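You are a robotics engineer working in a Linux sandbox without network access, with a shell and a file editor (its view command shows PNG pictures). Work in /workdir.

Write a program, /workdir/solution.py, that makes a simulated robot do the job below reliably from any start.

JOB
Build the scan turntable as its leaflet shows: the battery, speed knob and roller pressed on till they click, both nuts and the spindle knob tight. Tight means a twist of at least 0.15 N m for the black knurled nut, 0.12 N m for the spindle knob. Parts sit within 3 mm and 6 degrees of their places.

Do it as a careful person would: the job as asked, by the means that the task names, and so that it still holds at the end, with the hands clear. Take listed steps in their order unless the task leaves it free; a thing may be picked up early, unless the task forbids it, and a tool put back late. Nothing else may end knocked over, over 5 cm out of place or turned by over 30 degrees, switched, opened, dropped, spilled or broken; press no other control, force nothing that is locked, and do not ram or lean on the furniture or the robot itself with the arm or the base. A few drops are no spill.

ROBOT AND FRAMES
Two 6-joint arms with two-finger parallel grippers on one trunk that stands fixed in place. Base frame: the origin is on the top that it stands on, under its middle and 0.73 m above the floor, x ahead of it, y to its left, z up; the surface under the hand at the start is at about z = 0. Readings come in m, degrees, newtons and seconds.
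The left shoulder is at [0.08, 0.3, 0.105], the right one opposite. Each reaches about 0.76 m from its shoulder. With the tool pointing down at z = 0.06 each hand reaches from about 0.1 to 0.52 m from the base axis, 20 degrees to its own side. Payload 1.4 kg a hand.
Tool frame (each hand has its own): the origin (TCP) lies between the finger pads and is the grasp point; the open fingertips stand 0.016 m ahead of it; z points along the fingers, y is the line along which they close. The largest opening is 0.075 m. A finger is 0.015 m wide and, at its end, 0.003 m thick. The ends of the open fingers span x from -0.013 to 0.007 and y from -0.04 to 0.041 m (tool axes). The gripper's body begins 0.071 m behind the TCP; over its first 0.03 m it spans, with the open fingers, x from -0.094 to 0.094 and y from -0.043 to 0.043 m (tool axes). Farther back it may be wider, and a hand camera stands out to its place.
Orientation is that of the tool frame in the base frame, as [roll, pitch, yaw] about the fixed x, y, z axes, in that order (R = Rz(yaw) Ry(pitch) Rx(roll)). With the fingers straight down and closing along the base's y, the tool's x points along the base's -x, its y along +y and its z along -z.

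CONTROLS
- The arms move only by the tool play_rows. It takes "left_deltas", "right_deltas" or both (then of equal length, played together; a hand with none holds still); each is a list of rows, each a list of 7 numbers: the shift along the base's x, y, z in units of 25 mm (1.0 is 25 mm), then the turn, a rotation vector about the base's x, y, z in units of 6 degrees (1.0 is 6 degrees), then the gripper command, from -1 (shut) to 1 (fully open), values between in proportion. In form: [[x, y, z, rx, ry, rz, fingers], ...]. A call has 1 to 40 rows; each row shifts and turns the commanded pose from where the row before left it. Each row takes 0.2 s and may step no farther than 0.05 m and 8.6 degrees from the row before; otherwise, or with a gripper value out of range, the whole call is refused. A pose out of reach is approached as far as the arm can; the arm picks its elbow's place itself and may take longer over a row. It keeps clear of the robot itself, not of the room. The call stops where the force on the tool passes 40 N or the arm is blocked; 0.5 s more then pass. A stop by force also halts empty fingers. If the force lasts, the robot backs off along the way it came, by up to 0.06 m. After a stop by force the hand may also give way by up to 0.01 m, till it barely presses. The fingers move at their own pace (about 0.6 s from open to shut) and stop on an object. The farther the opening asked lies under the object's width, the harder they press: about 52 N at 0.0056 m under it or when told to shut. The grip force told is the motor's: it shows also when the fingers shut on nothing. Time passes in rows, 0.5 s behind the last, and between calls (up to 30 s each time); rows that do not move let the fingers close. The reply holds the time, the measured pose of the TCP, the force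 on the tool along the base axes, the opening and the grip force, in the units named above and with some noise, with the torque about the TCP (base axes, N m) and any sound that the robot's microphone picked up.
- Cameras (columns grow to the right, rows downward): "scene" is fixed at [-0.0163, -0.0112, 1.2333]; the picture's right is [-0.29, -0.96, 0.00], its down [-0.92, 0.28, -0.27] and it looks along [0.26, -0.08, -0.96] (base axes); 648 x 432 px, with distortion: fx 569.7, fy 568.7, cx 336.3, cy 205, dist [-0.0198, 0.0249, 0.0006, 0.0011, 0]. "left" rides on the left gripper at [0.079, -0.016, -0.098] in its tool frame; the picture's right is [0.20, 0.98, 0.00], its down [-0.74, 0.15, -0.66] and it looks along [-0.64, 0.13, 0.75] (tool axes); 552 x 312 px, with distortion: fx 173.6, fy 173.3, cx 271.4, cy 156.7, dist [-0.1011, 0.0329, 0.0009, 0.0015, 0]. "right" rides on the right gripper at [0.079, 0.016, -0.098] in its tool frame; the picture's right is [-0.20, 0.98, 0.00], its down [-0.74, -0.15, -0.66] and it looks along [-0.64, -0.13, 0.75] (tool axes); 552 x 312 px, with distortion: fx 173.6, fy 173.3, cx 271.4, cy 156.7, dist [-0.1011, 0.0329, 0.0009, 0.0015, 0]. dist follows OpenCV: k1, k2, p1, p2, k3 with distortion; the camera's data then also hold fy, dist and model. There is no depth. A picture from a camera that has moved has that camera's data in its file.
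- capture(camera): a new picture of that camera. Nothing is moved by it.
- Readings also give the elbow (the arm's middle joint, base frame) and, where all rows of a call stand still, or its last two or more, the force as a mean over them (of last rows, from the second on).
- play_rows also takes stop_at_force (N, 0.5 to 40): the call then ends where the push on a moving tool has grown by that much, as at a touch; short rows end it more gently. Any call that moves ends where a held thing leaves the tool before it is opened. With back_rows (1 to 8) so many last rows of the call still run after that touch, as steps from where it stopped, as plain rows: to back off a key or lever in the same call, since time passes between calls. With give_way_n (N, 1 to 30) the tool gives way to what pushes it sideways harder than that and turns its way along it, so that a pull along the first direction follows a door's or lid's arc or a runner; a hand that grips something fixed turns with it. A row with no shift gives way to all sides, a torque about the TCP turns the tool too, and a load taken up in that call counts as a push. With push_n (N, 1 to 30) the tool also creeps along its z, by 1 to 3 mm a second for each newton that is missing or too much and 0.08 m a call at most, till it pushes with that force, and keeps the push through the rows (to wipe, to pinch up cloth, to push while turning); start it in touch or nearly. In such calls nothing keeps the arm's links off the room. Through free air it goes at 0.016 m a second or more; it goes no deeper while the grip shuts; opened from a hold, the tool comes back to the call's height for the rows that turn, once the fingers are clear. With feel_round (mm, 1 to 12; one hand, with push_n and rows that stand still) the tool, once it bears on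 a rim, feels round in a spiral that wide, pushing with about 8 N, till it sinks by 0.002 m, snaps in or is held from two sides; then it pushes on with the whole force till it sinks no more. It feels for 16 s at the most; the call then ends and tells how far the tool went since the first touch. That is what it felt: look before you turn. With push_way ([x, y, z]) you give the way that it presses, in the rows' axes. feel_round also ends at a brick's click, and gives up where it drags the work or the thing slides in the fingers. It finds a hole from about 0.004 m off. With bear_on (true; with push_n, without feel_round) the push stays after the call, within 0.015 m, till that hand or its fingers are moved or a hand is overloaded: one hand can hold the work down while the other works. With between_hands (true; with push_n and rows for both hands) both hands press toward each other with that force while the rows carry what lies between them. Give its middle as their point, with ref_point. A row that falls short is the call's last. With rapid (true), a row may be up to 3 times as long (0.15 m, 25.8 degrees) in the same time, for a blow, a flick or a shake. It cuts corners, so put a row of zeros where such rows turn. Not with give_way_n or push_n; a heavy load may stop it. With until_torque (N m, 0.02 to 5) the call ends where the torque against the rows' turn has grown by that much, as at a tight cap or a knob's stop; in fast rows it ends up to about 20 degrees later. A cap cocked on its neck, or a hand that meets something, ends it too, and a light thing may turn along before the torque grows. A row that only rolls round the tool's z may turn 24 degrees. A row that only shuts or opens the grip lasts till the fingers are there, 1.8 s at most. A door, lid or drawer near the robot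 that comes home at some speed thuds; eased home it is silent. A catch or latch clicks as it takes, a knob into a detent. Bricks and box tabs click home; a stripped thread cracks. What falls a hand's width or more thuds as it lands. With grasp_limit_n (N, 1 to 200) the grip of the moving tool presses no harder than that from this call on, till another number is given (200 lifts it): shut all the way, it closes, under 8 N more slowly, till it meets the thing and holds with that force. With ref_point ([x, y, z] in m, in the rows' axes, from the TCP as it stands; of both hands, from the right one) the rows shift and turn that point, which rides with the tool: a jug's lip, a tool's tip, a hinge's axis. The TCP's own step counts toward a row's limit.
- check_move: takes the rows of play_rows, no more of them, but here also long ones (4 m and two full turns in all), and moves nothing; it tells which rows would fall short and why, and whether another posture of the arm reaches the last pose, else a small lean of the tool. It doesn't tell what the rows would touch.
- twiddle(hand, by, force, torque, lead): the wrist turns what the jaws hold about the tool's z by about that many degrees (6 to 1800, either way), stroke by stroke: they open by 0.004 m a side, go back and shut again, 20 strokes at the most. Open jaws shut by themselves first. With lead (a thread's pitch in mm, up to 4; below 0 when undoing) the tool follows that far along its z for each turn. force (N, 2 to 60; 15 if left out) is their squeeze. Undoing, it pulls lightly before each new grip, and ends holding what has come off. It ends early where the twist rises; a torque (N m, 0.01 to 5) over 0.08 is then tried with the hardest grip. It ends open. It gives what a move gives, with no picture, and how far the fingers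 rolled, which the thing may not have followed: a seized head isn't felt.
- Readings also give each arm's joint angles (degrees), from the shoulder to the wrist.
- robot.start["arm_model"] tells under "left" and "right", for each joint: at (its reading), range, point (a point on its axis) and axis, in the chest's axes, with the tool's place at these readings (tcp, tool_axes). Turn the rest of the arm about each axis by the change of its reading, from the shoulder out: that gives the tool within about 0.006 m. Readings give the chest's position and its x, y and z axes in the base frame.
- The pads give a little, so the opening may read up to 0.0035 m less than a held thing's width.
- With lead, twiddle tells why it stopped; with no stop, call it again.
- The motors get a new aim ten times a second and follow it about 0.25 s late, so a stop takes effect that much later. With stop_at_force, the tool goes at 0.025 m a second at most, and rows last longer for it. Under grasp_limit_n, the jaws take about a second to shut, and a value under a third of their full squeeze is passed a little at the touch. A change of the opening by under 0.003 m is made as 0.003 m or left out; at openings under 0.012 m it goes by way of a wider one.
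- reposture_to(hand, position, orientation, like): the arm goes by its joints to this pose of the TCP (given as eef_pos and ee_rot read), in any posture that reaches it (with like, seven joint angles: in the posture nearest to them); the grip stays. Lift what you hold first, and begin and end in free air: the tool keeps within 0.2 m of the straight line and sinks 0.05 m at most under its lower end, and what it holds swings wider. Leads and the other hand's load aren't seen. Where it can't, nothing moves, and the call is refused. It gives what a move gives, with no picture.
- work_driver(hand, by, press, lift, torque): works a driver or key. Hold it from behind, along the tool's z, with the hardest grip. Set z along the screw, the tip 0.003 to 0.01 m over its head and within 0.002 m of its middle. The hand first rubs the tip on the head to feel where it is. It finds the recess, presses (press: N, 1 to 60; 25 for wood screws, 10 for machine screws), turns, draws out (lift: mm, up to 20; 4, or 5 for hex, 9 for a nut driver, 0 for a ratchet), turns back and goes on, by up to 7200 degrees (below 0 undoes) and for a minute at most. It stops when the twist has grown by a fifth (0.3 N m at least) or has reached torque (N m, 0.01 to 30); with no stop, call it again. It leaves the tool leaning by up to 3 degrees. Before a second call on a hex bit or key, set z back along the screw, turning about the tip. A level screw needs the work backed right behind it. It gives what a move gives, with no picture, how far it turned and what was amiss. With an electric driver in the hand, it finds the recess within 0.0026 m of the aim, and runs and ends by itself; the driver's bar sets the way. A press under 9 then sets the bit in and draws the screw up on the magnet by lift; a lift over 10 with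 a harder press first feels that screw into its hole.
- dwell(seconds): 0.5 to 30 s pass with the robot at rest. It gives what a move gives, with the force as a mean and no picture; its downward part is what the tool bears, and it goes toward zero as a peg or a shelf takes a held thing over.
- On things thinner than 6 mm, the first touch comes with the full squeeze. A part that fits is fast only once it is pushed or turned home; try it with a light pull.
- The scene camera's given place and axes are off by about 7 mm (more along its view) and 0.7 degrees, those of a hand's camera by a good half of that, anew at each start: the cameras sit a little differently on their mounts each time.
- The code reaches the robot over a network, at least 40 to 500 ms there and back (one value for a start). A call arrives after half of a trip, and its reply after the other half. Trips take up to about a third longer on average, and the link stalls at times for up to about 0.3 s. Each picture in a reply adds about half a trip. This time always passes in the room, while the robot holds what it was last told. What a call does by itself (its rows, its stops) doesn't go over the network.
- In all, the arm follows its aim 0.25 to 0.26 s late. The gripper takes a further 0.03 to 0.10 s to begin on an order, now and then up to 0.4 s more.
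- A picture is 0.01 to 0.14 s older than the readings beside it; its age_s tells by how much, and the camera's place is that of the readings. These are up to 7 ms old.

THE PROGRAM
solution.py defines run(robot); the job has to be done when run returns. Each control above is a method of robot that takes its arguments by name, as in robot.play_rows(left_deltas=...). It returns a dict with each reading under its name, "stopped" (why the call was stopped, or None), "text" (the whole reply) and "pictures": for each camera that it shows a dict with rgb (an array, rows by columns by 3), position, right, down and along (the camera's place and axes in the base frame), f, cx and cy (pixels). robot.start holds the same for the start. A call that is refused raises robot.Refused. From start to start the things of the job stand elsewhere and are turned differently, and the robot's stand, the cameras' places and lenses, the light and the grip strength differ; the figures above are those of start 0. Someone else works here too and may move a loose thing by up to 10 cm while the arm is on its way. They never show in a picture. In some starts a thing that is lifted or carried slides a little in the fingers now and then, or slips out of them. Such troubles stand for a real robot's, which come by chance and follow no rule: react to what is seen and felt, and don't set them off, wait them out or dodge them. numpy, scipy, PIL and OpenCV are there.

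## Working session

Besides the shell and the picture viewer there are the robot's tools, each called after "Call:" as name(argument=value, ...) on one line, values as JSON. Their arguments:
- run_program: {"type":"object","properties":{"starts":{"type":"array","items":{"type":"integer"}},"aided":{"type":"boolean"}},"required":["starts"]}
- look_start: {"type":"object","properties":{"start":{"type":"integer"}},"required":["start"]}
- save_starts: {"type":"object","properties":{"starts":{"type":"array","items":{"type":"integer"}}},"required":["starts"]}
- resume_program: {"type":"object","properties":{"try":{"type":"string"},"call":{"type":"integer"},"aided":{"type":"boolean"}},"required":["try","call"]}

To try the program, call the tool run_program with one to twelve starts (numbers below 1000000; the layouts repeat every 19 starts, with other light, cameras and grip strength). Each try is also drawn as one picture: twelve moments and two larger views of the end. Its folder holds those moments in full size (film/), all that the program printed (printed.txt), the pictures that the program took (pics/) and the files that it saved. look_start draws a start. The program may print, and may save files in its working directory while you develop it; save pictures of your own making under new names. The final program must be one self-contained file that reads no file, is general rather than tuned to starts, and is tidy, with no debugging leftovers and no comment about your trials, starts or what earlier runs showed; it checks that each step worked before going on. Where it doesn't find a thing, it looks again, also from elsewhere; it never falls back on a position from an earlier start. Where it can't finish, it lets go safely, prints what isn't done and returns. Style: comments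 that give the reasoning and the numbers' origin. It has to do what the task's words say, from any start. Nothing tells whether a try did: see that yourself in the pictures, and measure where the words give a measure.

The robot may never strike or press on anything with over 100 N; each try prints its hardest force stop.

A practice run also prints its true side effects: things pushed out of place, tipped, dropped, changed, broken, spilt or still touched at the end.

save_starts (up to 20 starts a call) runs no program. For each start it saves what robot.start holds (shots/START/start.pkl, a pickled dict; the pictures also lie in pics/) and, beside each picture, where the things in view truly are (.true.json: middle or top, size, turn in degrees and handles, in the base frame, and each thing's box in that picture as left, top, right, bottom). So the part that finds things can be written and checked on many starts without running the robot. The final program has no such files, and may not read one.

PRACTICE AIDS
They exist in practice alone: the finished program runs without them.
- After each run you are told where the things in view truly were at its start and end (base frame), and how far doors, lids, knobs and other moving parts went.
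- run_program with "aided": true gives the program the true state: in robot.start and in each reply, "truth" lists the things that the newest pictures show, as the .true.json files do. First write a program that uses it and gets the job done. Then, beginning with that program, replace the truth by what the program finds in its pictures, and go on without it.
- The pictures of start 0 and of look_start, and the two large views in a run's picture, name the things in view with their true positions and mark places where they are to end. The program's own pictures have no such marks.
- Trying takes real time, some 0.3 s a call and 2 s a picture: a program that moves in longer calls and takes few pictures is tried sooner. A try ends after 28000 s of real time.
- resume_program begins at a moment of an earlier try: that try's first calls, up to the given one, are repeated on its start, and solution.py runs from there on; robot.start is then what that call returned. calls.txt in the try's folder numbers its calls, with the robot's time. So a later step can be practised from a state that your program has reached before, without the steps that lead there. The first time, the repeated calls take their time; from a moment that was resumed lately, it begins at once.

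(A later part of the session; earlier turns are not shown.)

Call:
run_program(starts=[64,105,110,111,113,16,209,65,67,68,69,70], aided=true)

```text
start 64: the program ran to its end; ended at 2113 s after 903 calls; force stops 0; side effects: none; picture: runs/042_start64/film.png
truly, at the start (base frame, m): turntable base middle [0.407, -0.059, 0.048], turned -74.0 degrees; speed controller middle [0.235, 0.144, 0.016], turned -118.0 degrees; can motor middle [0.148, 0.178, 0.02], turned -154.0 degrees; idler wheel middle [0.563, 0.253, 0.006], turned 146.0 degrees; drum wheel middle [0.467, 0.168, 0.011], turned -75.0 degrees; ball post middle [0.219, -0.101, 0.026], turned 97.0 degrees; ball post middle [0.402, -0.418, 0.026], turned 155.0 degrees; ball post middle [0.377, -0.255, 0.026], turned 178.0 degrees; motor bridge middle [0.299, 0.304, 0.005], turned 149.0 degrees; scan platter middle [0.467, -0.275, 0.011], turned -90.0 degrees; marker peg middle [0.468, -0.371, 0.022], turned -177.0 degrees; marker peg middle [0.183, -0.35, 0.022], turned -140.0 degrees; marker peg middle [0.255, -0.239, 0.022], turned -49.0 degrees; battery pack middle [0.313, 0.211, 0.01], turned 3.0 degrees; speed knob middle [0.193, -0.038, 0.008], turned -47.0 degrees; black knurled nut middle [0.232, -0.145, 0.008], turned -139.0 degrees
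truly, at the end (base frame, m): turntable base middle [0.406, -0.06, 0.048], turned -74.0 degrees; speed controller middle [0.349, 0.015, 0.03], turned -74.0 degrees; can motor middle [0.398, -0.032, 0.034], turned -155.0 degrees; idler wheel middle [0.406, -0.061, 0.05], turned 88.0 degrees; drum wheel middle [0.42, -0.109, 0.055], turned -59.0 degrees; ball post middle [0.433, -0.156, 0.04], turned 54.0 degrees; ball post middle [0.373, -0.098, 0.04], turned -174.0 degrees; ball post middle [0.453, -0.075, 0.04], turned 178.0 degrees; motor bridge middle [0.398, -0.031, 0.063], turned -74.0 degrees; scan platter middle [0.42, -0.109, 0.077], turned -74.0 degrees; marker peg middle [0.453, -0.075, 0.094], turned -101.0 degrees; marker peg middle [0.373, -0.097, 0.094], turned 9.0 degrees; marker peg middle [0.433, -0.155, 0.094], turned 162.0 degrees; battery pack middle [0.418, 0.035, 0.024], turned -75.0 degrees; speed knob middle [0.349, 0.015, 0.043], turned -33.0 degrees; black knurled nut middle [0.356, -0.044, 0.076], turned -79.0 degrees
54 ller l p1 m95; 80 tery l p3; [119 254] route lacks 5
106 otor r p1 m67; 131 knob l p1; 158 ller l p1; 184 dler l p1 m78; 210 drum l p1 m78; 237 post r p2 m73; 261 post r p1 m83; [305 592] route lacks 4
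288 post r p1 m65; 315 idge l p1 m89; 339 nut r p5 s22 T0.31; 484 nut l p4 s24 T0.31; 650 tter r p1 m78; 676 knob r p5 s18 T0.44; 813  peg r p1 q-0.1 m90; [852 2031] route lacks 4
840  peg r p1 q1.0 m62; 866  peg r p1 q4.5,3.7,1.5,-0.2 m78; wall 1616 calls 903 sim 2112

start 105: the program ran to its end; ended at 2386 s after 2237 calls; force stops 0; side effects: none; picture: runs/042_start105/film.png
truly, at the start (base frame, m): turntable base middle [0.407, -0.095, 0.048], turned -90.0 degrees; speed controller middle [0.613, 0.206, 0.016], turned 68.0 degrees; can motor middle [0.45, 0.082, 0.02], turned 118.0 degrees; idler wheel middle [0.382, 0.165, 0.006], turned 105.0 degrees; drum wheel middle [0.09, 0.109, 0.011], turned -166.0 degrees; ball post middle [0.285, -0.124, 0.026], turned -21.0 degrees; ball post middle [0.144, -0.293, 0.026], turned -128.0 degrees; ball post middle [0.449, -0.255, 0.026], turned 160.0 degrees; motor bridge middle [0.507, 0.303, 0.005], turned 99.0 degrees; scan platter middle [0.521, -0.399, 0.011], turned 11.0 degrees; marker peg middle [0.276, -0.165, 0.022], turned -60.0 degrees; marker peg middle [0.195, -0.346, 0.022], turned 170.0 degrees; battery pack middle [0.322, 0.081, 0.01], turned 55.0 degrees; speed knob middle [0.142, -0.196, 0.008], turned 11.0 degrees; drive roller middle [0.258, -0.211, 0.007], turned 113.0 degrees; black knurled nut middle [0.263, 0.216, 0.008], turned -78.0 degrees
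truly, at the end (base frame, m): turntable base middle [0.406, -0.096, 0.048], turned -90.0 degrees; speed controller middle [0.372, -0.007, 0.03], turned -89.0 degrees; can motor middle [0.407, -0.066, 0.034], turned 89.0 degrees; idler wheel middle [0.406, -0.097, 0.05], turned 135.0 degrees; drum wheel middle [0.407, -0.147, 0.055], turned 28.0 degrees; ball post middle [0.407, -0.196, 0.04], turned 114.0 degrees; ball post middle [0.365, -0.124, 0.04], turned 51.0 degrees; ball post middle [0.448, -0.123, 0.04], turned -110.0 degrees; motor bridge middle [0.407, -0.067, 0.063], turned 90.0 degrees; scan platter middle [0.406, -0.147, 0.077], turned 30.0 degrees; marker peg middle [0.365, -0.124, 0.094], turned -60.0 degrees; marker peg middle [0.448, -0.124, 0.094], turned -52.0 degrees; marker peg middle [0.406, -0.195, 0.094], turned 123.0 degrees; battery pack middle [0.444, -0.008, 0.024], turned 90.0 degrees; speed knob middle [0.372, -0.007, 0.043], turned 12.0 degrees; black knurled nut middle [0.449, -0.067, 0.076], turned -155.0 degrees
105 ller lr p4 m95; 153 tery r p3; 180 otor l p1 m85; [216 366] route lacks 5
204 knob l p1; 229 ller r p1 r1; 256 dler r p1 m91; Trying anew: no grip takes the drum to its place.
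Trying anew: no grip takes the drum to its place.
Trying anew: no grip takes the drum to its place.
Trying anew: no grip takes the drum to its place.
Trying anew: no grip takes the drum to its place.
283 drum lr p1 m90; 1581 post r p1 m78; Trying anew: the ball post is not where it was seen.
1608 post rr p1 m84; 1641 post r p1 m56,72; 1677 idge l p1 m83; 1703 nut r p3 s20 T0.32; 1839 nut r p3 s20 T0.32; 1990 tter r p1 m87; 2017 knob r p3 s18 T0.46; 2148  peg r p1 q2.1,2.1,1.5 m88; 2177  peg r p1 q1.8,1.9,-0.6 m98; 2207  peg r p1 q-0.1 m79; wall 2183 calls 2237 sim 2386

start 110: the program ran to its end; ended at 3010 s after 1310 calls; force stops 0; side effects: none; picture: runs/042_start110/film.png
truly, at the start (base frame, m): turntable base middle [0.407, -0.245, 0.048], turned -90.0 degrees; speed controller middle [0.155, -0.086, 0.016], turned -20.0 degrees; can motor middle [0.253, -0.077, 0.02], turned 64.0 degrees; idler wheel middle [0.605, 0.041, 0.006], turned 176.0 degrees; drum wheel middle [0.271, 0.1, 0.011], turned -154.0 degrees; ball post middle [0.282, -0.164, 0.026], turned 64.0 degrees; ball post middle [0.547, -0.525, 0.026], turned 80.0 degrees; ball post middle [0.511, -0.344, 0.026], turned 100.0 degrees; motor bridge middle [0.44, -0.008, 0.005], turned -148.0 degrees; scan platter middle [0.447, -0.516, 0.011], turned -95.0 degrees; marker peg middle [0.49, -0.397, 0.022], turned 49.0 degrees; marker peg middle [0.211, -0.419, 0.022], turned -62.0 degrees; marker peg middle [0.167, -0.486, 0.022], turned -35.0 degrees; battery pack middle [0.23, -0.238, 0.01], turned 106.0 degrees; speed knob middle [0.281, -0.266, 0.008], turned 110.0 degrees; drive roller middle [0.141, -0.276, 0.007], turned 166.0 degrees
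truly, at the end (base frame, m): turntable base middle [0.406, -0.245, 0.048], turned -90.0 degrees; speed controller middle [0.372, -0.158, 0.03], turned 90.0 degrees; can motor middle [0.406, -0.216, 0.034], turned 108.0 degrees; idler wheel middle [0.406, -0.247, 0.05], turned 10.0 degrees; drum wheel middle [0.406, -0.297, 0.055], turned 130.0 degrees; ball post middle [0.407, -0.344, 0.04], turned -177.0 degrees; ball post middle [0.365, -0.273, 0.04], turned 95.0 degrees; ball post middle [0.448, -0.273, 0.04], turned -170.0 degrees; motor bridge middle [0.405, -0.216, 0.063], turned 90.0 degrees; scan platter middle [0.406, -0.296, 0.077], turned -89.0 degrees; marker peg middle [0.448, -0.272, 0.094], turned 33.0 degrees; marker peg middle [0.407, -0.344, 0.094], turned -139.0 degrees; marker peg middle [0.364, -0.273, 0.094], turned -141.0 degrees; battery pack middle [0.444, -0.157, 0.024], turned 90.0 degrees; black knurled nut middle [0.363, -0.216, 0.076], turned 100.0 degrees; black knurled nut middle [0.449, -0.216, 0.076], turned 131.0 degrees
57 ller r p1 m92; 80 tery r p3; 107 otor r p1 m58,84; 133 knob r p1; [171 372] route lacks 4
159 ller r p1; Trying anew: the idler is not where it was seen.
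Trying anew: no loose idler is to be seen.
185 dler rlr p1 m83; 634 drum r p1 m70; 663 post r p1 m76; 691 post r p1 m86; 716 post r p1 m75; 741 idge r p1 m85; 767 nut r p3 s20 T0.35; 904 nut r p3 s20 T0.33; 1043 tter r p1 m77; Trying anew: the spindle knob is not where it was seen.
1069 knob rr p3 s18 T0.76; 1211  peg r p1 q-1.7,-1.7,-1.7,-1.6,0.5 m95; 1246  peg r p1 q0.4 m75,90; 1278  peg r p1 q1.9,1.9,0.6 m87; wall 2137 calls 1310 sim 3009

start 111: the program ran to its end; ended at 2161 s after 905 calls; force stops 0; side effects: none; picture: runs/042_start111/film.png
truly, at the start (base frame, m): turntable base middle [0.439, -0.145, 0.048], turned -94.0 degrees; speed controller middle [0.16, -0.291, 0.016], turned 134.0 degrees; can motor middle [0.457, 0.034, 0.02], turned 36.0 degrees; idler wheel middle [0.416, 0.178, 0.006], turned 1.0 degrees; drum wheel middle [0.304, 0.0, 0.011], turned -93.0 degrees; ball post middle [0.278, -0.188, 0.026], turned 39.0 degrees; motor bridge middle [0.514, 0.155, 0.005], turned -176.0 degrees; scan platter middle [0.462, -0.384, 0.011], turned -85.0 degrees; marker peg middle [0.359, -0.51, 0.022], turned 176.0 degrees; marker peg middle [0.326, -0.261, 0.022], turned 19.0 degrees; marker peg middle [0.149, -0.235, 0.022], turned 147.0 degrees; battery pack middle [0.223, -0.092, 0.01], turned 121.0 degrees; speed knob middle [0.114, -0.194, 0.008], turned 59.0 degrees; drive roller middle [0.386, 0.109, 0.007], turned 100.0 degrees; black knurled nut middle [0.31, 0.114, 0.008], turned -17.0 degrees; black knurled nut middle [0.227, -0.416, 0.008], turned 126.0 degrees
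truly, at the end (base frame, m): turntable base middle [0.439, -0.146, 0.048], turned -94.0 degrees; speed controller middle [0.412, -0.056, 0.03], turned 86.0 degrees; can motor middle [0.441, -0.117, 0.034], turned 76.0 degrees; ball post middle [0.396, -0.171, 0.04], turned -74.0 degrees; motor bridge middle [0.44, -0.117, 0.063], turned -94.0 degrees; scan platter middle [0.435, -0.198, 0.077], turned -93.0 degrees; marker peg middle [0.433, -0.246, 0.094], turned -128.0 degrees; marker peg middle [0.478, -0.176, 0.094], turned 106.0 degrees; marker peg middle [0.395, -0.172, 0.094], turned -83.0 degrees; battery pack middle [0.483, -0.061, 0.024], turned 86.0 degrees; speed knob middle [0.412, -0.056, 0.043], turned 176.0 degrees; black knurled nut middle [0.398, -0.114, 0.076], turned -79.0 degrees; black knurled nut middle [0.484, -0.12, 0.076], turned 67.0 degrees; spindle knob middle [0.435, -0.197, 0.097], turned -89.0 degrees; depth camera plug middle [-0.136, -0.779, 0.063], turned -174.0 degrees; depth camera lead middle [-0.012, -0.743, 0.039]
57 ller rr p1 m90; 101 tery r p4; 132 otor r p3 m63,74; 161 knob r p1; 194 ller r p1; 220 dler r p1 m80; 244 drum r p1 m81; 271 post r p1 m82; 294 post r p1 m84; [331 702] route lacks 4
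317 post r p1 m76; 341 idge lr p2 m92; 387 nut r p3 s18 T0.30; 523 nut r p4 s18 T0.31; 663 tter r p1 m84; 693 knob r p3 s17 T0.46; 817  peg r p1 q-0.3 m86; 842  peg r p1 q2.0,1.5 m86; 871  peg r p1 q1.7,1.8,1.3 m94; wall 1692 calls 905 sim 2161

start 113: the program ran to its end; ended at 2927 s after 1127 calls; force stops 0; side effects: none; picture: runs/042_start113/film.png
truly, at the start (base frame, m): turntable base middle [0.401, -0.058, 0.048], turned -94.0 degrees; can motor middle [0.456, 0.203, 0.02], turned 64.0 degrees; idler wheel middle [0.316, 0.297, 0.006], turned 33.0 degrees; drum wheel middle [0.343, 0.136, 0.011], turned -115.0 degrees; ball post middle [0.23, -0.145, 0.026], turned 109.0 degrees; ball post middle [0.254, -0.299, 0.026], turned -124.0 degrees; ball post middle [0.139, -0.267, 0.026], turned 54.0 degrees; motor bridge middle [0.516, 0.309, 0.005], turned -166.0 degrees; scan platter middle [0.494, -0.357, 0.011], turned 88.0 degrees; marker peg middle [0.168, 0.04, 0.022], turned 30.0 degrees; marker peg middle [0.272, 0.011, 0.022], turned 74.0 degrees; marker peg middle [0.319, -0.396, 0.022], turned 79.0 degrees; battery pack middle [0.124, 0.121, 0.01], turned 169.0 degrees; speed knob middle [0.425, 0.114, 0.008], turned 175.0 degrees; drive roller middle [0.206, 0.03, 0.007], turned -103.0 degrees; black knurled nut middle [0.318, 0.204, 0.008], turned -104.0 degrees
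truly, at the end (base frame, m): turntable base middle [0.4, -0.058, 0.048], turned -94.0 degrees; speed controller middle [0.372, 0.032, 0.03], turned -94.0 degrees; can motor middle [0.402, -0.029, 0.034], turned 16.0 degrees; ball post middle [0.357, -0.083, 0.04], turned 92.0 degrees; motor bridge middle [0.402, -0.029, 0.063], turned -93.0 degrees; scan platter middle [0.397, -0.109, 0.077], turned 148.0 degrees; marker peg middle [0.357, -0.084, 0.094], turned 28.0 degrees; marker peg middle [0.44, -0.087, 0.094], turned 57.0 degrees; marker peg middle [0.395, -0.157, 0.094], turned -74.0 degrees; battery pack middle [0.444, 0.028, 0.024], turned 87.0 degrees; speed knob middle [0.372, 0.032, 0.043], turned 168.0 degrees; black knurled nut middle [0.445, -0.031, 0.076], turned 118.0 degrees; black knurled nut middle [0.359, -0.026, 0.076], turned -109.0 degrees; spindle knob middle [0.397, -0.11, 0.097], turned 5.0 degrees; depth camera plug middle [-0.136, -0.679, 0.063], turned -174.0 degrees; depth camera lead middle [-0.012, -0.643, 0.039]
54 ller l p1 m90; 83 tery r p3; 110 otor l p1 m78; 137 knob l p1; Trying anew: the roller is not where it was seen.
162 ller rr p1; 196 dler l p1 m81; 220 drum r p1 m77; 245 post r p1 m65; [284 632] route lacks 5
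268 post rr p1 m74; [481 1078] route lacks 4
316 post rr p1 m84; 491 idge l p1 m91; 514 nut r p3 s18 T0.28; 648 nut l p4 s24 T0.30; 819 tter r p1 m73; 845 knob l p3 s29 T0.62; 1045  peg r p1 q0.5 m87; 1072  peg r p1 q0.4 m74; 1099  peg r p1 q1.1 m86; wall 2155 calls 1127 sim 2926

start 16: the program ran to its end; ended at 2344 s after 918 calls; force stops 0; side effects: none; picture: runs/042_start16/film.png
truly, at the start (base frame, m): turntable base middle [0.439, -0.145, 0.048], turned -94.0 degrees; speed controller middle [0.16, -0.291, 0.016], turned 134.0 degrees; can motor middle [0.457, 0.034, 0.02], turned 36.0 degrees; idler wheel middle [0.416, 0.178, 0.006], turned 1.0 degrees; drum wheel middle [0.304, 0.0, 0.011], turned -93.0 degrees; ball post middle [0.278, -0.188, 0.026], turned 39.0 degrees; motor bridge middle [0.514, 0.155, 0.005], turned -176.0 degrees; scan platter middle [0.462, -0.384, 0.011], turned -85.0 degrees; marker peg middle [0.359, -0.51, 0.022], turned 176.0 degrees; marker peg middle [0.326, -0.261, 0.022], turned 19.0 degrees; marker peg middle [0.149, -0.235, 0.022], turned 147.0 degrees; battery pack middle [0.223, -0.092, 0.01], turned 121.0 degrees; speed knob middle [0.114, -0.194, 0.008], turned 59.0 degrees; drive roller middle [0.386, 0.109, 0.007], turned 100.0 degrees; black knurled nut middle [0.31, 0.114, 0.008], turned -17.0 degrees; black knurled nut middle [0.227, -0.416, 0.008], turned 126.0 degrees
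truly, at the end (base frame, m): turntable base middle [0.438, -0.145, 0.048], turned -94.0 degrees; speed controller middle [0.411, -0.056, 0.03], turned 86.0 degrees; can motor middle [0.441, -0.117, 0.034], turned 76.0 degrees; idler wheel middle [0.438, -0.147, 0.05], turned 12.0 degrees; ball post middle [0.395, -0.171, 0.04], turned 16.0 degrees; motor bridge middle [0.44, -0.117, 0.063], turned -94.0 degrees; scan platter middle [0.435, -0.197, 0.077], turned -93.0 degrees; marker peg middle [0.433, -0.245, 0.094], turned -127.0 degrees; marker peg middle [0.477, -0.176, 0.094], turned 106.0 degrees; marker peg middle [0.395, -0.172, 0.094], turned -99.0 degrees; battery pack middle [0.483, -0.06, 0.024], turned 86.0 degrees; speed knob middle [0.411, -0.056, 0.043], turned 176.0 degrees; black knurled nut middle [0.398, -0.113, 0.076], turned -68.0 degrees; black knurled nut middle [0.483, -0.12, 0.076], turned -106.0 degrees; spindle knob middle [0.435, -0.197, 0.097], turned -105.0 degrees; depth camera plug middle [-0.136, -0.779, 0.063], turned -174.0 degrees
75 ller rr p2 m94; 121 tery r p3; 148 otor r p4 m77; 175 knob r p1; 203 ller r p1; 228 dler r p1 m92; 253 drum r p1 m88; 281 post r p2 m73; 305 post r p1 m96; 329 post r p1 m83; 353 idge lr p1 m93; 398 nut r p3 s20 T0.33; 536 nut r p3 s18 T0.30; 673 tter r p1 m85; 699 knob r p3 s17 T0.49; 825  peg r p1 q-0.2 m91; 851  peg r p3 q2.7,2.2,1.5 m90; 884  peg r p1 q1.6,1.7,0.9 m89; wall 1821 calls 918 sim 2343

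start 209: the program ran to its end; ended at 2321 s after 873 calls; force stops 0; side effects: none; picture: runs/042_start209/film.png
truly, at the start (base frame, m): turntable base middle [0.411, -0.223, 0.048], turned -89.0 degrees; speed controller middle [0.357, 0.08, 0.016], turned 65.0 degrees; can motor middle [0.303, -0.127, 0.02], turned 64.0 degrees; idler wheel middle [0.458, -0.037, 0.006], turned 33.0 degrees; drum wheel middle [0.156, -0.215, 0.011], turned -170.0 degrees; ball post middle [0.256, -0.313, 0.026], turned -135.0 degrees; ball post middle [0.371, -0.6, 0.026], turned -52.0 degrees; ball post middle [0.095, -0.484, 0.026], turned -30.0 degrees; motor bridge middle [0.099, -0.07, 0.005], turned 170.0 degrees; scan platter middle [0.51, -0.577, 0.011], turned 52.0 degrees; marker peg middle [0.174, -0.319, 0.022], turned -54.0 degrees; marker peg middle [0.411, -0.417, 0.022], turned 166.0 degrees; marker peg middle [0.295, -0.345, 0.022], turned -113.0 degrees; battery pack middle [0.482, 0.1, 0.01], turned 107.0 degrees; speed knob middle [0.286, -0.05, 0.008], turned 57.0 degrees; drive roller middle [0.326, -0.021, 0.007], turned -130.0 degrees
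truly, at the end (base frame, m): turntable base middle [0.41, -0.223, 0.048], turned -89.0 degrees; speed controller middle [0.375, -0.135, 0.03], turned 91.0 degrees; can motor middle [0.41, -0.194, 0.034], turned 108.0 degrees; idler wheel middle [0.41, -0.224, 0.05], turned 18.0 degrees; ball post middle [0.452, -0.251, 0.04], turned 35.0 degrees; motor bridge middle [0.409, -0.194, 0.063], turned 91.0 degrees; scan platter middle [0.411, -0.275, 0.077], turned 150.0 degrees; marker peg middle [0.453, -0.251, 0.094], turned 110.0 degrees; marker peg middle [0.369, -0.25, 0.094], turned 89.0 degrees; marker peg middle [0.411, -0.323, 0.094], turned -53.0 degrees; battery pack middle [0.447, -0.134, 0.024], turned 91.0 degrees; speed knob middle [0.375, -0.135, 0.043], turned 42.0 degrees; drive roller middle [0.41, -0.194, 0.05], turned 171.0 degrees; black knurled nut middle [0.453, -0.193, 0.076], turned 110.0 degrees; black knurled nut middle [0.367, -0.194, 0.076], turned -98.0 degrees; spindle knob middle [0.411, -0.275, 0.097], turned 17.0 degrees
Trying anew: the speed controller is not where it was seen.
55 ller rr p2 m91; 86 tery r p3; 124 otor r p1 m61; 147 knob r p1; 171 ller r p1; 196 dler r p1 m82; 222 drum r p1 m82; 250 post r p1 m70,73; 276 post r p1 m74; 303 post r p1 m71; 328 idge r p1 m89; 351 nut r p3 s20 T0.28; 486 nut r p3 s18 T0.29; 620 tter r p1 m77; 647 knob r p3 s18 T0.62; 781  peg r p1 q-0.5 m97; 808  peg r p1 q-0.0 m90; 833  peg r p2 q-3.7,-3.3,-1.5 m74,91; wall 1804 calls 873 sim 2320

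start 65: the program ran to its end; ended at 2347 s after 878 calls; force stops 0; side effects: none; picture: runs/042_start65/film.png
truly, at the start (base frame, m): turntable base middle [0.44, -0.065, 0.048], turned -90.0 degrees; speed controller middle [0.329, 0.174, 0.016], turned 8.0 degrees; can motor middle [0.303, 0.304, 0.02], turned 13.0 degrees; idler wheel middle [0.481, 0.264, 0.006], turned -87.0 degrees; drum wheel middle [0.415, 0.116, 0.011], turned 40.0 degrees; ball post middle [0.269, -0.454, 0.026], turned -42.0 degrees; ball post middle [0.147, -0.25, 0.026], turned -76.0 degrees; ball post middle [0.308, -0.042, 0.026], turned -175.0 degrees; motor bridge middle [0.128, -0.11, 0.005], turned -177.0 degrees; scan platter middle [0.443, -0.274, 0.011], turned -88.0 degrees; marker peg middle [0.256, -0.056, 0.022], turned -170.0 degrees; marker peg middle [0.231, -0.206, 0.022], turned -110.0 degrees; marker peg middle [0.308, -0.191, 0.022], turned 95.0 degrees; battery pack middle [0.296, 0.238, 0.01], turned 3.0 degrees; speed knob middle [0.251, 0.117, 0.008], turned 179.0 degrees; drive roller middle [0.245, -0.016, 0.007], turned -75.0 degrees
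truly, at the end (base frame, m): turntable base middle [0.438, -0.066, 0.048], turned -90.0 degrees; speed controller middle [0.404, 0.022, 0.03], turned -90.0 degrees; idler wheel middle [0.438, -0.067, 0.05], turned -103.0 degrees; drum wheel middle [0.438, -0.117, 0.055], turned 45.0 degrees; ball post middle [0.439, -0.166, 0.04], turned -11.0 degrees; ball post middle [0.397, -0.094, 0.04], turned 57.0 degrees; ball post middle [0.479, -0.093, 0.04], turned 170.0 degrees; motor bridge middle [0.439, -0.037, 0.063], turned -90.0 degrees; scan platter middle [0.438, -0.117, 0.077], turned -89.0 degrees; marker peg middle [0.479, -0.092, 0.094], turned 160.0 degrees; marker peg middle [0.44, -0.166, 0.094], turned 114.0 degrees; marker peg middle [0.397, -0.095, 0.094], turned -55.0 degrees; battery pack middle [0.476, 0.022, 0.024], turned 89.0 degrees; speed knob middle [0.404, 0.022, 0.043], turned 180.0 degrees; black knurled nut middle [0.481, -0.037, 0.076], turned 31.0 degrees; black knurled nut middle [0.395, -0.037, 0.076], turned -168.0 degrees
77 ller l p2 m94; 100 tery l p4; 128 otor l p1 m77; 153 knob r p1; 177 ller r p1 r1; 201 dler l p1 m89; 225 drum r p1 m81; 251 post r p1 m78; 274 post r p1 m77; 297 post r p1 m67,71; 324 idge l p1 m89; 349 nut r p4 s18 T0.32; 482 nut r p5 s21 T0.34; 631 tter r p1 m83; 657 knob r p3 s18 T0.56; 785  peg r p1 q-2.9,-2.8,-1.3 m93; 815  peg r p5 q-0.2 m62,84; 849  peg r p2 q0.4 m84; wall 1966 calls 878 sim 2346

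start 67: the program ran to its end; ended at 2443 s after 928 calls; force stops 0; side effects: none; picture: runs/042_start67/film.png
truly, at the start (base frame, m): turntable base middle [0.407, -0.095, 0.048], turned -90.0 degrees; speed controller middle [0.613, 0.206, 0.016], turned 68.0 degrees; can motor middle [0.45, 0.082, 0.02], turned 118.0 degrees; idler wheel middle [0.382, 0.165, 0.006], turned 105.0 degrees; drum wheel middle [0.09, 0.109, 0.011], turned -166.0 degrees; ball post middle [0.285, -0.124, 0.026], turned -21.0 degrees; ball post middle [0.144, -0.293, 0.026], turned -128.0 degrees; ball post middle [0.449, -0.255, 0.026], turned 160.0 degrees; motor bridge middle [0.507, 0.303, 0.005], turned 99.0 degrees; scan platter middle [0.521, -0.399, 0.011], turned 11.0 degrees; marker peg middle [0.276, -0.165, 0.022], turned -60.0 degrees; marker peg middle [0.248, -0.037, 0.022], turned -36.0 degrees; battery pack middle [0.322, 0.081, 0.01], turned 55.0 degrees; speed knob middle [0.142, -0.196, 0.008], turned 11.0 degrees; drive roller middle [0.258, -0.211, 0.007], turned 113.0 degrees; black knurled nut middle [0.263, 0.216, 0.008], turned -78.0 degrees
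truly, at the end (base frame, m): turntable base middle [0.407, -0.095, 0.048], turned -90.0 degrees; speed controller middle [0.373, -0.008, 0.03], turned -90.0 degrees; can motor middle [0.407, -0.067, 0.034], turned 73.0 degrees; idler wheel middle [0.407, -0.097, 0.05], turned 105.0 degrees; drum wheel middle [0.407, -0.147, 0.055], turned 117.0 degrees; ball post middle [0.407, -0.195, 0.04], turned -156.0 degrees; ball post middle [0.366, -0.123, 0.04], turned 36.0 degrees; ball post middle [0.449, -0.123, 0.04], turned -169.0 degrees; motor bridge middle [0.406, -0.066, 0.063], turned 89.0 degrees; scan platter middle [0.407, -0.147, 0.077], turned 30.0 degrees; marker peg middle [0.366, -0.123, 0.094], turned -74.0 degrees; marker peg middle [0.448, -0.123, 0.094], turned -51.0 degrees; marker peg middle [0.407, -0.195, 0.094], turned 141.0 degrees; battery pack middle [0.445, -0.007, 0.024], turned 90.0 degrees; speed knob middle [0.373, -0.008, 0.043], turned 12.0 degrees; black knurled nut middle [0.45, -0.066, 0.076], turned 42.0 degrees
54 ller lr p1 m95; 96 tery r p3; 121 otor l p1 m76; [158 421] route lacks 5
146 knob l p4; 175 ller r p2; 201 dler l p1 m81; 224 drum r p1 m89; 253 post r p1 m86; 276 post r p1 m93; [312 770] route lacks 4
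299 post r p5 m76; 328 idge l p2 m84; 356 nut r p4 s20 T0.32; 497 nut r p3 s35 T0.29; 679 tter r p1 m83; 703 knob r p3 s18 T0.43; 839  peg r p1 q1.0 m86; 866  peg r p1 q1.6,1.7,1.1 m87; 895  peg r p1 q2.4,2.6,0.5 m72; wall 2045 calls 928 sim 2443

start 68: the program ran to its end; ended at 2344 s after 1002 calls; force stops 0; side effects: none; picture: runs/042_start68/film.png
truly, at the start (base frame, m): turntable base middle [0.407, -0.045, 0.048], turned -90.0 degrees; speed controller middle [0.426, 0.158, 0.016], turned -93.0 degrees; can motor middle [0.358, 0.196, 0.02], turned 146.0 degrees; idler wheel middle [0.522, 0.318, 0.006], turned 29.0 degrees; drum wheel middle [0.391, 0.326, 0.011], turned -58.0 degrees; ball post middle [0.314, -0.409, 0.026], turned 8.0 degrees; ball post middle [0.211, -0.34, 0.026], turned 118.0 degrees; ball post middle [0.193, -0.289, 0.026], turned 11.0 degrees; motor bridge middle [0.103, 0.084, 0.005], turned 176.0 degrees; scan platter middle [0.478, -0.349, 0.011], turned -69.0 degrees; marker peg middle [0.502, -0.15, 0.022], turned -179.0 degrees; marker peg middle [0.137, -0.219, 0.022], turned 45.0 degrees; marker peg middle [0.51, -0.202, 0.022], turned -42.0 degrees; battery pack middle [0.269, 0.283, 0.01], turned -86.0 degrees; speed knob middle [0.117, -0.042, 0.008], turned -55.0 degrees; drive roller middle [0.225, 0.05, 0.007], turned -14.0 degrees
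truly, at the end (base frame, m): turntable base middle [0.406, -0.046, 0.048], turned -90.0 degrees; speed controller middle [0.372, 0.043, 0.03], turned -90.0 degrees; can motor middle [0.406, -0.016, 0.034], turned 101.0 degrees; idler wheel middle [0.406, -0.047, 0.05], turned -76.0 degrees; drum wheel middle [0.406, -0.097, 0.055], turned -43.0 degrees; ball post middle [0.406, -0.146, 0.04], turned -111.0 degrees; ball post middle [0.447, -0.072, 0.041], turned -140.0 degrees; ball post middle [0.365, -0.074, 0.04], turned -154.0 degrees; motor bridge middle [0.407, -0.017, 0.063], turned 90.0 degrees; scan platter middle [0.406, -0.097, 0.077], turned 30.0 degrees; marker peg middle [0.406, -0.145, 0.094], turned -179.0 degrees; marker peg middle [0.448, -0.073, 0.095], turned -85.0 degrees; marker peg middle [0.365, -0.073, 0.094], turned -44.0 degrees; battery pack middle [0.444, 0.042, 0.024], turned -90.0 degrees; speed knob middle [0.372, 0.043, 0.043], turned -42.0 degrees; black knurled nut middle [0.449, -0.017, 0.076], turned -152.0 degrees
56 ller l p6 m92; 83 tery l p3; 109 otor l p5 m74; 138 knob l p9; 180 ller r p1; 210 dler l p1 m82; 236 drum l p2 m80; 264 post r p1 m82; 287 post r p1 m91; 311 post r p1 m70,79; 340 idge r p1 m92; 365 nut r p3 s18 T0.37; 511 nut l p3 s23 T0.30; 676 tter r p1 m86; 702 knob r p3 s18 T0.39; 840  peg r p1 q-2.1,-2.2,-2.0,-0.3 m90; 873  peg r p1 q0.5 m90; [911 2162] route lacks 4
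[927 2203] route lacks 3
[929 2209] route lacks 3
Trying anew: the marker peg does not go into its place.
[982 2311] route lacks 4
900  peg rr p20 q-2.2,-9.2,-8.1,-5.6,-0.2 m91; wall 1875 calls 1002 sim 2343

start 69: the program ran to its end; ended at 2191 s after 929 calls; force stops 0; side effects: none; picture: runs/042_start69/film.png
truly, at the start (base frame, m): turntable base middle [0.396, -0.008, 0.048], turned -88.0 degrees; speed controller middle [0.488, 0.322, 0.016], turned 72.0 degrees; can motor middle [0.274, -0.019, 0.02], turned 1.0 degrees; idler wheel middle [0.398, 0.408, 0.006], turned 79.0 degrees; drum wheel middle [0.17, 0.075, 0.011], turned -25.0 degrees; ball post middle [0.199, -0.256, 0.026], turned 163.0 degrees; ball post middle [0.22, -0.088, 0.026], turned -120.0 degrees; ball post middle [0.157, -0.205, 0.026], turned -11.0 degrees; motor bridge middle [0.271, 0.342, 0.005], turned 155.0 degrees; scan platter middle [0.467, -0.225, 0.011], turned -90.0 degrees; marker peg middle [0.18, -0.164, 0.022], turned 115.0 degrees; marker peg middle [0.226, -0.011, 0.022], turned -87.0 degrees; marker peg middle [0.331, -0.355, 0.022], turned 169.0 degrees; battery pack middle [0.409, 0.274, 0.01], turned 82.0 degrees; speed knob middle [0.26, 0.219, 0.008], turned -170.0 degrees; drive roller middle [0.295, -0.09, 0.007], turned 44.0 degrees
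truly, at the end (base frame, m): turntable base middle [0.396, -0.008, 0.048], turned -88.0 degrees; speed controller middle [0.359, 0.078, 0.03], turned -88.0 degrees; can motor middle [0.395, 0.02, 0.034], turned -42.0 degrees; idler wheel middle [0.396, -0.01, 0.05], turned 66.0 degrees; drum wheel middle [0.397, -0.06, 0.055], turned -39.0 degrees; ball post middle [0.439, -0.035, 0.04], turned -23.0 degrees; motor bridge middle [0.395, 0.02, 0.063], turned 92.0 degrees; scan platter middle [0.398, -0.061, 0.077], turned -86.0 degrees; marker peg middle [0.355, -0.039, 0.094], turned -137.0 degrees; marker peg middle [0.401, -0.108, 0.094], turned -129.0 degrees; marker peg middle [0.438, -0.034, 0.094], turned 156.0 degrees; battery pack middle [0.432, 0.081, 0.024], turned 92.0 degrees; speed knob middle [0.359, 0.078, 0.043], turned -32.0 degrees; black knurled nut middle [0.352, 0.019, 0.076], turned 5.0 degrees; black knurled nut middle [0.438, 0.022, 0.076], turned 40.0 degrees; spindle knob middle [0.398, -0.06, 0.097], turned -120.0 degrees
97 ller l p1 m93; Trying anew: the battery is not where it was seen.
119 tery ll p3; 152 otor l p1 m82; 176 knob l p1; 201 ller l p1; 225 dler l p1 m80; 249 drum r p1 m83; [287 567] route lacks 4
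274 post r p2 m83; [312 618] route lacks 5
298 post l p1 m81; 324 post r p1 m80; 347 idge l p5 m91; 375 nut l p4 s18 T0.35; 506 nut l p4 s20 T0.30; Trying anew: stopped in row 4 (right hand): the held thing left the tool; the commanded pose is now the measured one.
662 tter rr p1 m82; [722 1687] route lacks 4
711 knob r p3 s21 T0.59; 850  peg r p1 q0.2 m96; 875  peg r p1 q1.4 m87; 900  peg r p1 q1.4 m85; wall 1775 calls 929 sim 2190

start 70: the program ran to its end; ended at 2559 s after 1141 calls; force stops 0; side effects: none; picture: runs/042_start70/film.png
truly, at the start (base frame, m): turntable base middle [0.375, -0.063, 0.048], turned -98.0 degrees; speed controller middle [0.159, 0.001, 0.016], turned -24.0 degrees; can motor middle [0.443, 0.144, 0.02], turned 108.0 degrees; idler wheel middle [0.347, 0.21, 0.006], turned -22.0 degrees; drum wheel middle [0.2, 0.234, 0.011], turned 107.0 degrees; ball post middle [0.262, -0.451, 0.026], turned 153.0 degrees; ball post middle [0.204, -0.091, 0.026], turned -101.0 degrees; motor bridge middle [0.511, 0.222, 0.005], turned -94.0 degrees; scan platter middle [0.4, -0.336, 0.011], turned -5.0 degrees; marker peg middle [0.478, -0.452, 0.022], turned -2.0 degrees; marker peg middle [0.089, -0.033, 0.022], turned -102.0 degrees; marker peg middle [0.256, -0.077, 0.022], turned -63.0 degrees; battery pack middle [0.201, 0.105, 0.01], turned 81.0 degrees; speed knob middle [0.238, 0.04, 0.008], turned 139.0 degrees; black knurled nut middle [0.216, -0.011, 0.008], turned -99.0 degrees; black knurled nut middle [0.238, -0.152, 0.008], turned 126.0 degrees
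truly, at the end (base frame, m): turntable base middle [0.375, -0.064, 0.048], turned -97.0 degrees; speed controller middle [0.353, 0.027, 0.03], turned -97.0 degrees; can motor middle [0.378, -0.035, 0.034], turned -6.0 degrees; idler wheel middle [0.375, -0.065, 0.05], turned -134.0 degrees; drum wheel middle [0.368, -0.115, 0.055], turned 71.0 degrees; ball post middle [0.33, -0.086, 0.04], turned 14.0 degrees; ball post middle [0.413, -0.097, 0.04], turned -125.0 degrees; ball post middle [0.362, -0.163, 0.04], turned 42.0 degrees; motor bridge middle [0.379, -0.035, 0.063], turned -97.0 degrees; scan platter middle [0.368, -0.116, 0.077], turned 23.0 degrees; marker peg middle [0.412, -0.097, 0.094], turned 67.0 degrees; marker peg middle [0.362, -0.163, 0.094], turned -157.0 degrees; marker peg middle [0.33, -0.086, 0.094], turned -85.0 degrees; battery pack middle [0.424, 0.018, 0.024], turned 83.0 degrees; speed knob middle [0.353, 0.027, 0.043], turned 130.0 degrees; black knurled nut middle [0.336, -0.03, 0.076], turned -120.0 degrees
[66 163] route lacks 3
56 ller l p1 r3 m93; 81 tery r p5; 110 otor l p1 m71,74; 149 knob l p1; 172 ller r p1; 198 dler l p1 m86; 223 drum r p1 m86; 260 post r p2 m78; 286 post r p1 m85; [320 665] route lacks 3
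309 post r p5 m78; 337 idge l p1 m83; 362 nut r p3 s18 T0.32; 503 nut r p3 s22 T0.35; 654 tter r p1 m82; 679 knob r p3 s56 T0.49; 1055  peg r p1 q-0.5 m93; 1080  peg r p1 q-3.1,-3.3,-0.2 m96; 1109  peg r p1 q3.7,3.4,-0.3 m88; wall 1913 calls 1141 sim 2558
```

```bash
cd /workdir/dev; cat t100.py; python t100.py 042_start105 283 1560 land base ident low 2>&1 | cut -c1-260 | head -70
```

```text
"""compact story of notes between two calls"""
import sys
from lib import *
R=rec(sys.argv[1]); a,b=int(sys.argv[2]),int(sys.argv[3]); skip=sys.argv[4:]
f=lambda v:np.round(np.asarray(v)*1e3,1).tolist()
lean=lambda T:round(float(np.degrees(np.arccos(np.clip(T[2,2],-1,1)))))
for n in R['notes']:
    if not a<=n['call']<=b or n['tag'] in skip: continue
    t=n['tag']; c=n['call']
    if t=='move': print(c,'MOVE',n['kind'],n['arm'],round(n['cost'],2),f(n['pose'][:3,3]),'lean',lean(n['pose']),'toolz',n['grip'][:3,2].round(2),None if n['target'] is None else f(n['target'][:3,3]))
    elif t=='inspect': print(c,t,'%.2f %.2f'%(n['match'],n['m1']),n['count'],f(n['off']))
    elif t=='peck': print(c,t,f(n['spot']),f(n['at']),'h',f(n['h']),'up',f(n['up']),'F',n['F'])
    elif t in('sink','rock','press'): print(c,t,f(n['at']),'h',f(n['h']),'up',f(n['up']),'F',n['F'],n.get('snap',''))
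    elif t=='setback': print(c,'SETBACK',n['text'])
    elif t=='ident': print(c,t,n['was'],'->',n['kind'],'%.2f %.2f'%(n['score'],n['match']),f(n['pose'][:3,3]))
    elif t in('ident2','low'): print(c,t,n['kind'],'%.2f'%n['match'],f(n['pose'][:3,3]),f(n['guess'][:3,3]),lean(n['pose']))
    elif t=='held': print(c,t,'%.2f %.2f'%(n['m0'],n['match']),f(n['pose'][:3,3]-n['guess'][:3,3]),f(n['slid'][:3,3]-n['guess'][:3,3]),'w',f(n['w']))
    elif t=='found': print(c,t,n['kind'],'%.2f %.2f'%(n['gain'],n['quality']),f(n['pose'][:3,3]),lean(n['pose']))
    elif t=='base': print(c,t,'%.2f'%n['match'],n['count'],f(n['pose'][:3,3]))
    elif t=='square': print(c,t,round(np.degrees(n['off']),1))
    elif t=='peer': print(c,t,f(n['lead']))
    elif t=='stroke': print(c,t,n['stop'] and n['stop'][:60],'T',n['T'],round(np.degrees(n['reached'])),f(n['at']),f(n['w']))
    elif t=='land': print(c,t,f(n['miss']),round(np.degrees(n['bend'])))
283 inspect 0.91 0.90 175 [0.2, -1.4, 1.2, -4.1, -13.1, 0.0]
528 SETBACK no grip takes the drum to its place
776 SETBACK no grip takes the drum to its place
1024 SETBACK no grip takes the drum to its place
1272 SETBACK no grip takes the drum to its place
1520 SETBACK no grip takes the drum to its place
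1536 MOVE drum left 6.62 [86.8, 108.6, -0.3] lean 0 toolz [-0.04  0.17 -0.98] [180.0, -0.0, 0.0]
1545 held 0.88 0.88 [0.1, -0.8, 0.4] [0.1, -0.8, 0.4] w 30.8
1547 held 0.89 0.89 [0.1, -0.1, 0.1] [0.1, -0.1, 0.1] w 30.8
1556 MOVE drum right 4.04 [177.5, -1.8, 0.0] lean 0 toolz [-0.15 -0.27 -0.95] None
```

```bash
cd /workdir/dev; cat src/i_plan.py
```

```text
# ---------------------------------------------------------------------------
# Choosing the arm and the grip.  A grip is a yaw and a tilt of the tool in the part's frame; the
# tilt is about the line along which the fingers close, and lets the arm reach farther.
# ---------------------------------------------------------------------------

YAWS = np.arange(0, 360, 15)
TILTS = np.array([-30, -20, -10, 0, 6, 12, 18, 24, 30, 36, 45, 54])
TIP_BALLS = 40   # So many of the hand's balls fill the fingers' ends.
SPARE = 18 * MM  # The fingers come down this much wider open than a part is.


def grip_pose(kind, yaw, tilt):
    rotation = about(2, yaw * DEG) @ about(1, -tilt * DEG) @ TOOL_DOWN
    return pose(kind.level * UP - rotation @ PINCH, rotation)


def headroom(kind, place):
    """The rise from a grip that brings the fingertips 12 mm above the part."""
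    return carry(place, kind.hull)[:, 2].max() - carry(place, kind.level * UP[None])[0, 2] + 17 * MM


def tool_costs(arm, terrain, tools, opening, rise, leeway=0.0):
    """How awkward each pose of the tool is; infinite where it, or the pose `rise` above it, won't do.
    A pose that was chosen before is given some `leeway`, for what a closer look has shifted."""
    low, high = arm.link.inverse(tools), arm.link.inverse(raised(tools, rise))
    room = np.minimum(arm.link.room(low), arm.link.room(high))
    slack = 1000 * leeway * DEG
    fine, costs = room > 3 * DEG - slack, np.full(room.shape, np.inf)
    if fine.any():
        clear = arm.clearances(terrain, low[fine], min(opening, WIDEST))
        tips, rest = clear[:, :TIP_BALLS].min(1), clear[:, TIP_BALLS:].min(1)
        lean, bend = np.pi - lean_of(tools[fine]), arm.bend(high[fine])
        # The elbow should be neither nearly straight nor near 140 degrees, where the arm meets itself.
        cost = (np.exp(-tips / (3 * MM)) + 3 * np.exp(-rest / (6 * MM)) + 2 * np.exp(-room[fine] / (8 * DEG))
                + ((lean - 10 * DEG) / (22 * DEG)) ** 2 + np.exp((low[fine][:, 2] - 138 * DEG) / (5 * DEG))
                + 0.5 * np.exp((STRAIGHT - bend) / (10 * DEG)))
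        costs[fine] = np.where((tips > -1 * MM - leeway) & (rest > 3 * MM - leeway) & (bend > 25 * DEG - 3 * slack), cost, np.inf)
    return costs


def grip_costs(arm, terrain, kind, place, spare, rise=None):
    """Costs of all grips (by tilt and yaw) on a part at this place."""
    tools = place @ grip_pose(kind, *np.meshgrid(YAWS, TILTS))
    return tool_costs(arm, terrain, tools, max(kind.grips.values()) + spare, rise or headroom(kind, place))


def place_costs(arm, terrain, step, place):
    costs = grip_costs(arm, terrain, step.kind, place, 8 * MM, step.top - step.seat + 13 * MM)
    if step.finish == 'screw':
        # A thread takes few strokes only if the hand has room to turn both ways.
        fine = np.isfinite(costs)
        strokes = sum(np.logical_and.accumulate([np.roll(fine, way * i, 1) for i in range(1, 6)]).sum(0) for way in (-1, 1))
        costs = np.where(strokes >= 3, costs + 8 / np.maximum(strokes, 1), np.inf)
    return costs


def carry_costs(kind, here, there):
    """Costs of taking a part between two places, by its turn on the way, the tilt and the grip's yaw."""
    allowed = np.where(np.isin(YAWS, list(kind.grips)), 0, np.inf)
    return np.array([here + allowed + np.roll(there, -i, 1) for i in range(len(YAWS))])


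class Move:
    """Taking a part by a grip and turning it by `turn`: to its place, or to a `spot` on the table
    from which a better grip or the other arm can take it there.  Then `target` is its pose at that spot."""

    def __init__(self, arm, part, spare, costs, spot=None):
        self.arm, self.part, self.spare, self.costs, self.spot = arm, part, spare, costs, spot
        self.choose()

    def choose(self):
        turn_index, *self.index = np.unravel_index(np.argmin(self.costs), self.costs.shape)
        tilt, yaw = TILTS[self.index[0]], YAWS[self.index[1]]
        self.cost, self.turn = self.costs.min(), YAWS[turn_index] * DEG
        self.grip, self.width = grip_pose(self.part.shape, yaw, tilt), self.part.shape.grips.get(yaw)
        self.target = None if self.spot is None else standing(*self.spot[:2], self.turn)

    def rule_out(self, other):
        """Drops the grip of another move, which the robot won't make, and doubts those near it."""
        if self.arm is other.arm and self.part is other.part:
            tilt, yaw = other.index
            apart = np.hypot((TILTS[:, None] - TILTS[tilt]) / 12, wrapped(YAWS - YAWS[yaw], 360) / 30)
            self.costs = self.costs + np.where(apart > 0, 0.5 * np.exp(-apart ** 2), np.inf)


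def plan_twist(table, arms, step, variety):
    """The arm and the grip with which to go on screwing down a part that has been let go."""
    costs = np.array([place_costs(arm, table.terrain(arm), step, table.base @ table.place(step)) for arm in arms])
    side, tilt, yaw = np.unravel_index(np.argmin(costs + variety * RANDOM.random(costs.shape)), costs.shape)
    return arms[side], grip_pose(step.kind, YAWS[yaw], TILTS[tilt])


def plan_move(table, arms, step, parts, variety, spare=SPARE):
    """The best next move with one of these parts, or None.  `variety` adds random costs, so that a retry goes another way."""
    kind, place = step.kind, table.base @ table.place(step)
    noise = lambda: variety * RANDOM.random((len(TILTS), len(YAWS))) + variety * RANDOM.random()
    fallen = next((part for part in parts if part.fallen), None)
    # A fallen part comes first, as it may be in the way.  The large ones fit best straight from where they lean.
    if fallen and (kind.radius < 0.04 or lean_of(fallen.pose) > 30 * DEG):
        return plan_righting(table, arms, fallen, variety)
    terrains = {arm: table.terrain(arm, without=fallen) for arm in arms}
    ends = {arm: place_costs(arm, terrains[arm], step, place) + noise() for arm in arms}
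    picks = {(arm, part): grip_costs(arm, terrains[arm], kind, part.pose, spare) + noise() for arm in arms for part in parts}
    same = np.where(YAWS % kind.period == 0, 0, np.inf)[:, None, None]
    moves = [Move(arm, part, spare, carry_costs(kind, costs, ends[arm]) + same) for (arm, part), costs in picks.items()]
    detour = 2.5  # What setting a part down and taking it again costs by itself.
    if min(move.cost for move in moves) > 2 + detour:
        for spot in table.bare_spots(terrains[arms[0]], kind, place[:3, 3] * [0.7, 0.7, 0])[:40:2]:
            there = {arm: grip_costs(arm, terrains[arm], kind, pose(spot), SPARE) for arm in arms}
            onward = np.array([min((carry_costs(kind, np.roll(there[arm], -i, 1), ends[arm]) + same).min() for arm in arms)
                               for i in range(len(YAWS))])
            moves += [Move(arm, part, spare, carry_costs(kind, costs, there[arm]) + onward[:, None, None] + detour, spot)
                      for (arm, part), costs in picks.items()]
    for margin in 10 * MM, 2 * MM:
        left = [copy.copy(move) for move in moves]
        for _ in range(60):
            best = min(left, key=lambda move: move.cost)
            if not np.isfinite(best.cost):
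                break
            if best.arm.admits(best.arm.link.inverse(best.part.pose @ best.grip), min(best.width + spare, WIDEST), margin):
                return best
            for move in left:
                move.rule_out(best)
            for move in left:
                move.choose()
    if spare == SPARE:  # The part may stand close to something.
        return plan_move(table, arms, step, parts, variety, SPARE / 2)


Righting = collections.namedtuple('Righting', 'cost arm part grip width spare target')


def plan_righting(table, arms, part, variety):
    """The best move for a part that has fallen, or None.  It is gripped with the fingers closing level, and the hand
    pitches about that line till it stands; if no arm can, it is first laid down at a handier spot and heading."""
    kind, terrains = part.shape, {arm: table.terrain(arm, without=part) for arm in arms}
    yaws, tilts, widest = list(kind.grips), np.arange(-128, 129, 4), max(kind.grips.values())
    spots = table.bare_spots(table.terrain(arms[0]), kind, np.array([0.3, table.base[1, 3], 0]))
    sites = np.array([standing(*spot[:2], YAWS * DEG) for spot in spots[:60:1 + len(spots) // 30]]).reshape(-1, 4, 4)
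    if not spots:
        return None
    if kind.period == 15:  # A round part may be thought of as turned so that a grip is just level.
        part.pose = part.pose @ standing(0, 0, np.arctan2(part.pose[2, 1], part.pose[2, 0]))

    @functools.lru_cache(None)
    def landings(arm, yaw, tilt, lean):
        places = sites @ kind.resting(yaw, lean)
        costs = tool_costs(arm, terrains[arm], places @ grip_pose(kind, yaw, tilt), widest + SPARE, 25 * MM)
        return sorted(zip(costs + variety * RANDOM.random(len(costs)), places), key=lambda landing: landing[0])

    def moves(place, leans, count):
        tools = place @ grip_pose(kind, *np.meshgrid(yaws, tilts))
        for arm, spare in itertools.product(arms, (SPARE, SPARE / 2)):  # It may lie close to something.
            costs = tool_costs(arm, terrains[arm], tools, widest + spare, headroom(kind, place))
            costs += (tools[..., 2, 1] / 0.1) ** 2 + SPARE / spare + variety * RANDOM.random(costs.shape)
            for (tilt, row), lean in itertools.product(zip(tilts, costs), leans):
                yaw = yaws[np.argmin(row)]
                if row.min() < 12 and abs(tilt - lean) < 65:
                    yield from (Righting(row.min() + cost + (wrapped(lean, 90) / 25) ** 2, arm, part, grip_pose(kind, yaw, tilt),
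                                         kind.grips[yaw], spare, target) for cost, target in landings(arm, yaw, tilt, lean)[:count])

    def admitted(options):
        for move in sorted(options, key=lambda move: move.cost)[:40]:
            ends = move.arm.link.inverse(np.array([part.pose, move.target]) @ move.grip)
            if move.cost < 30 and all(move.arm.admits(joints, move.width + move.spare, 4 * MM) for joints in ends):
                return move

    best = None if part.upside_down else admitted(moves(part.pose, kind.tips, 2))
    if best is None or best.cost > 13:
        laid = [move for move in moves(part.pose, (-90, 90), len(sites)) if move.cost < 10 + 6 * part.upside_down]
        truly = kind.flip if part.upside_down else np.eye(4)
        onward = lambda move: min((later.cost for later in moves(move.target @ truly, kind.tips, 1)), default=np.inf)
        best = admitted([best] * bool(best) + [laid[i]._replace(cost=laid[i].cost + onward(laid[i]))
                                               for i in RANDOM.permutation(len(laid))[:80]])
    return best
```

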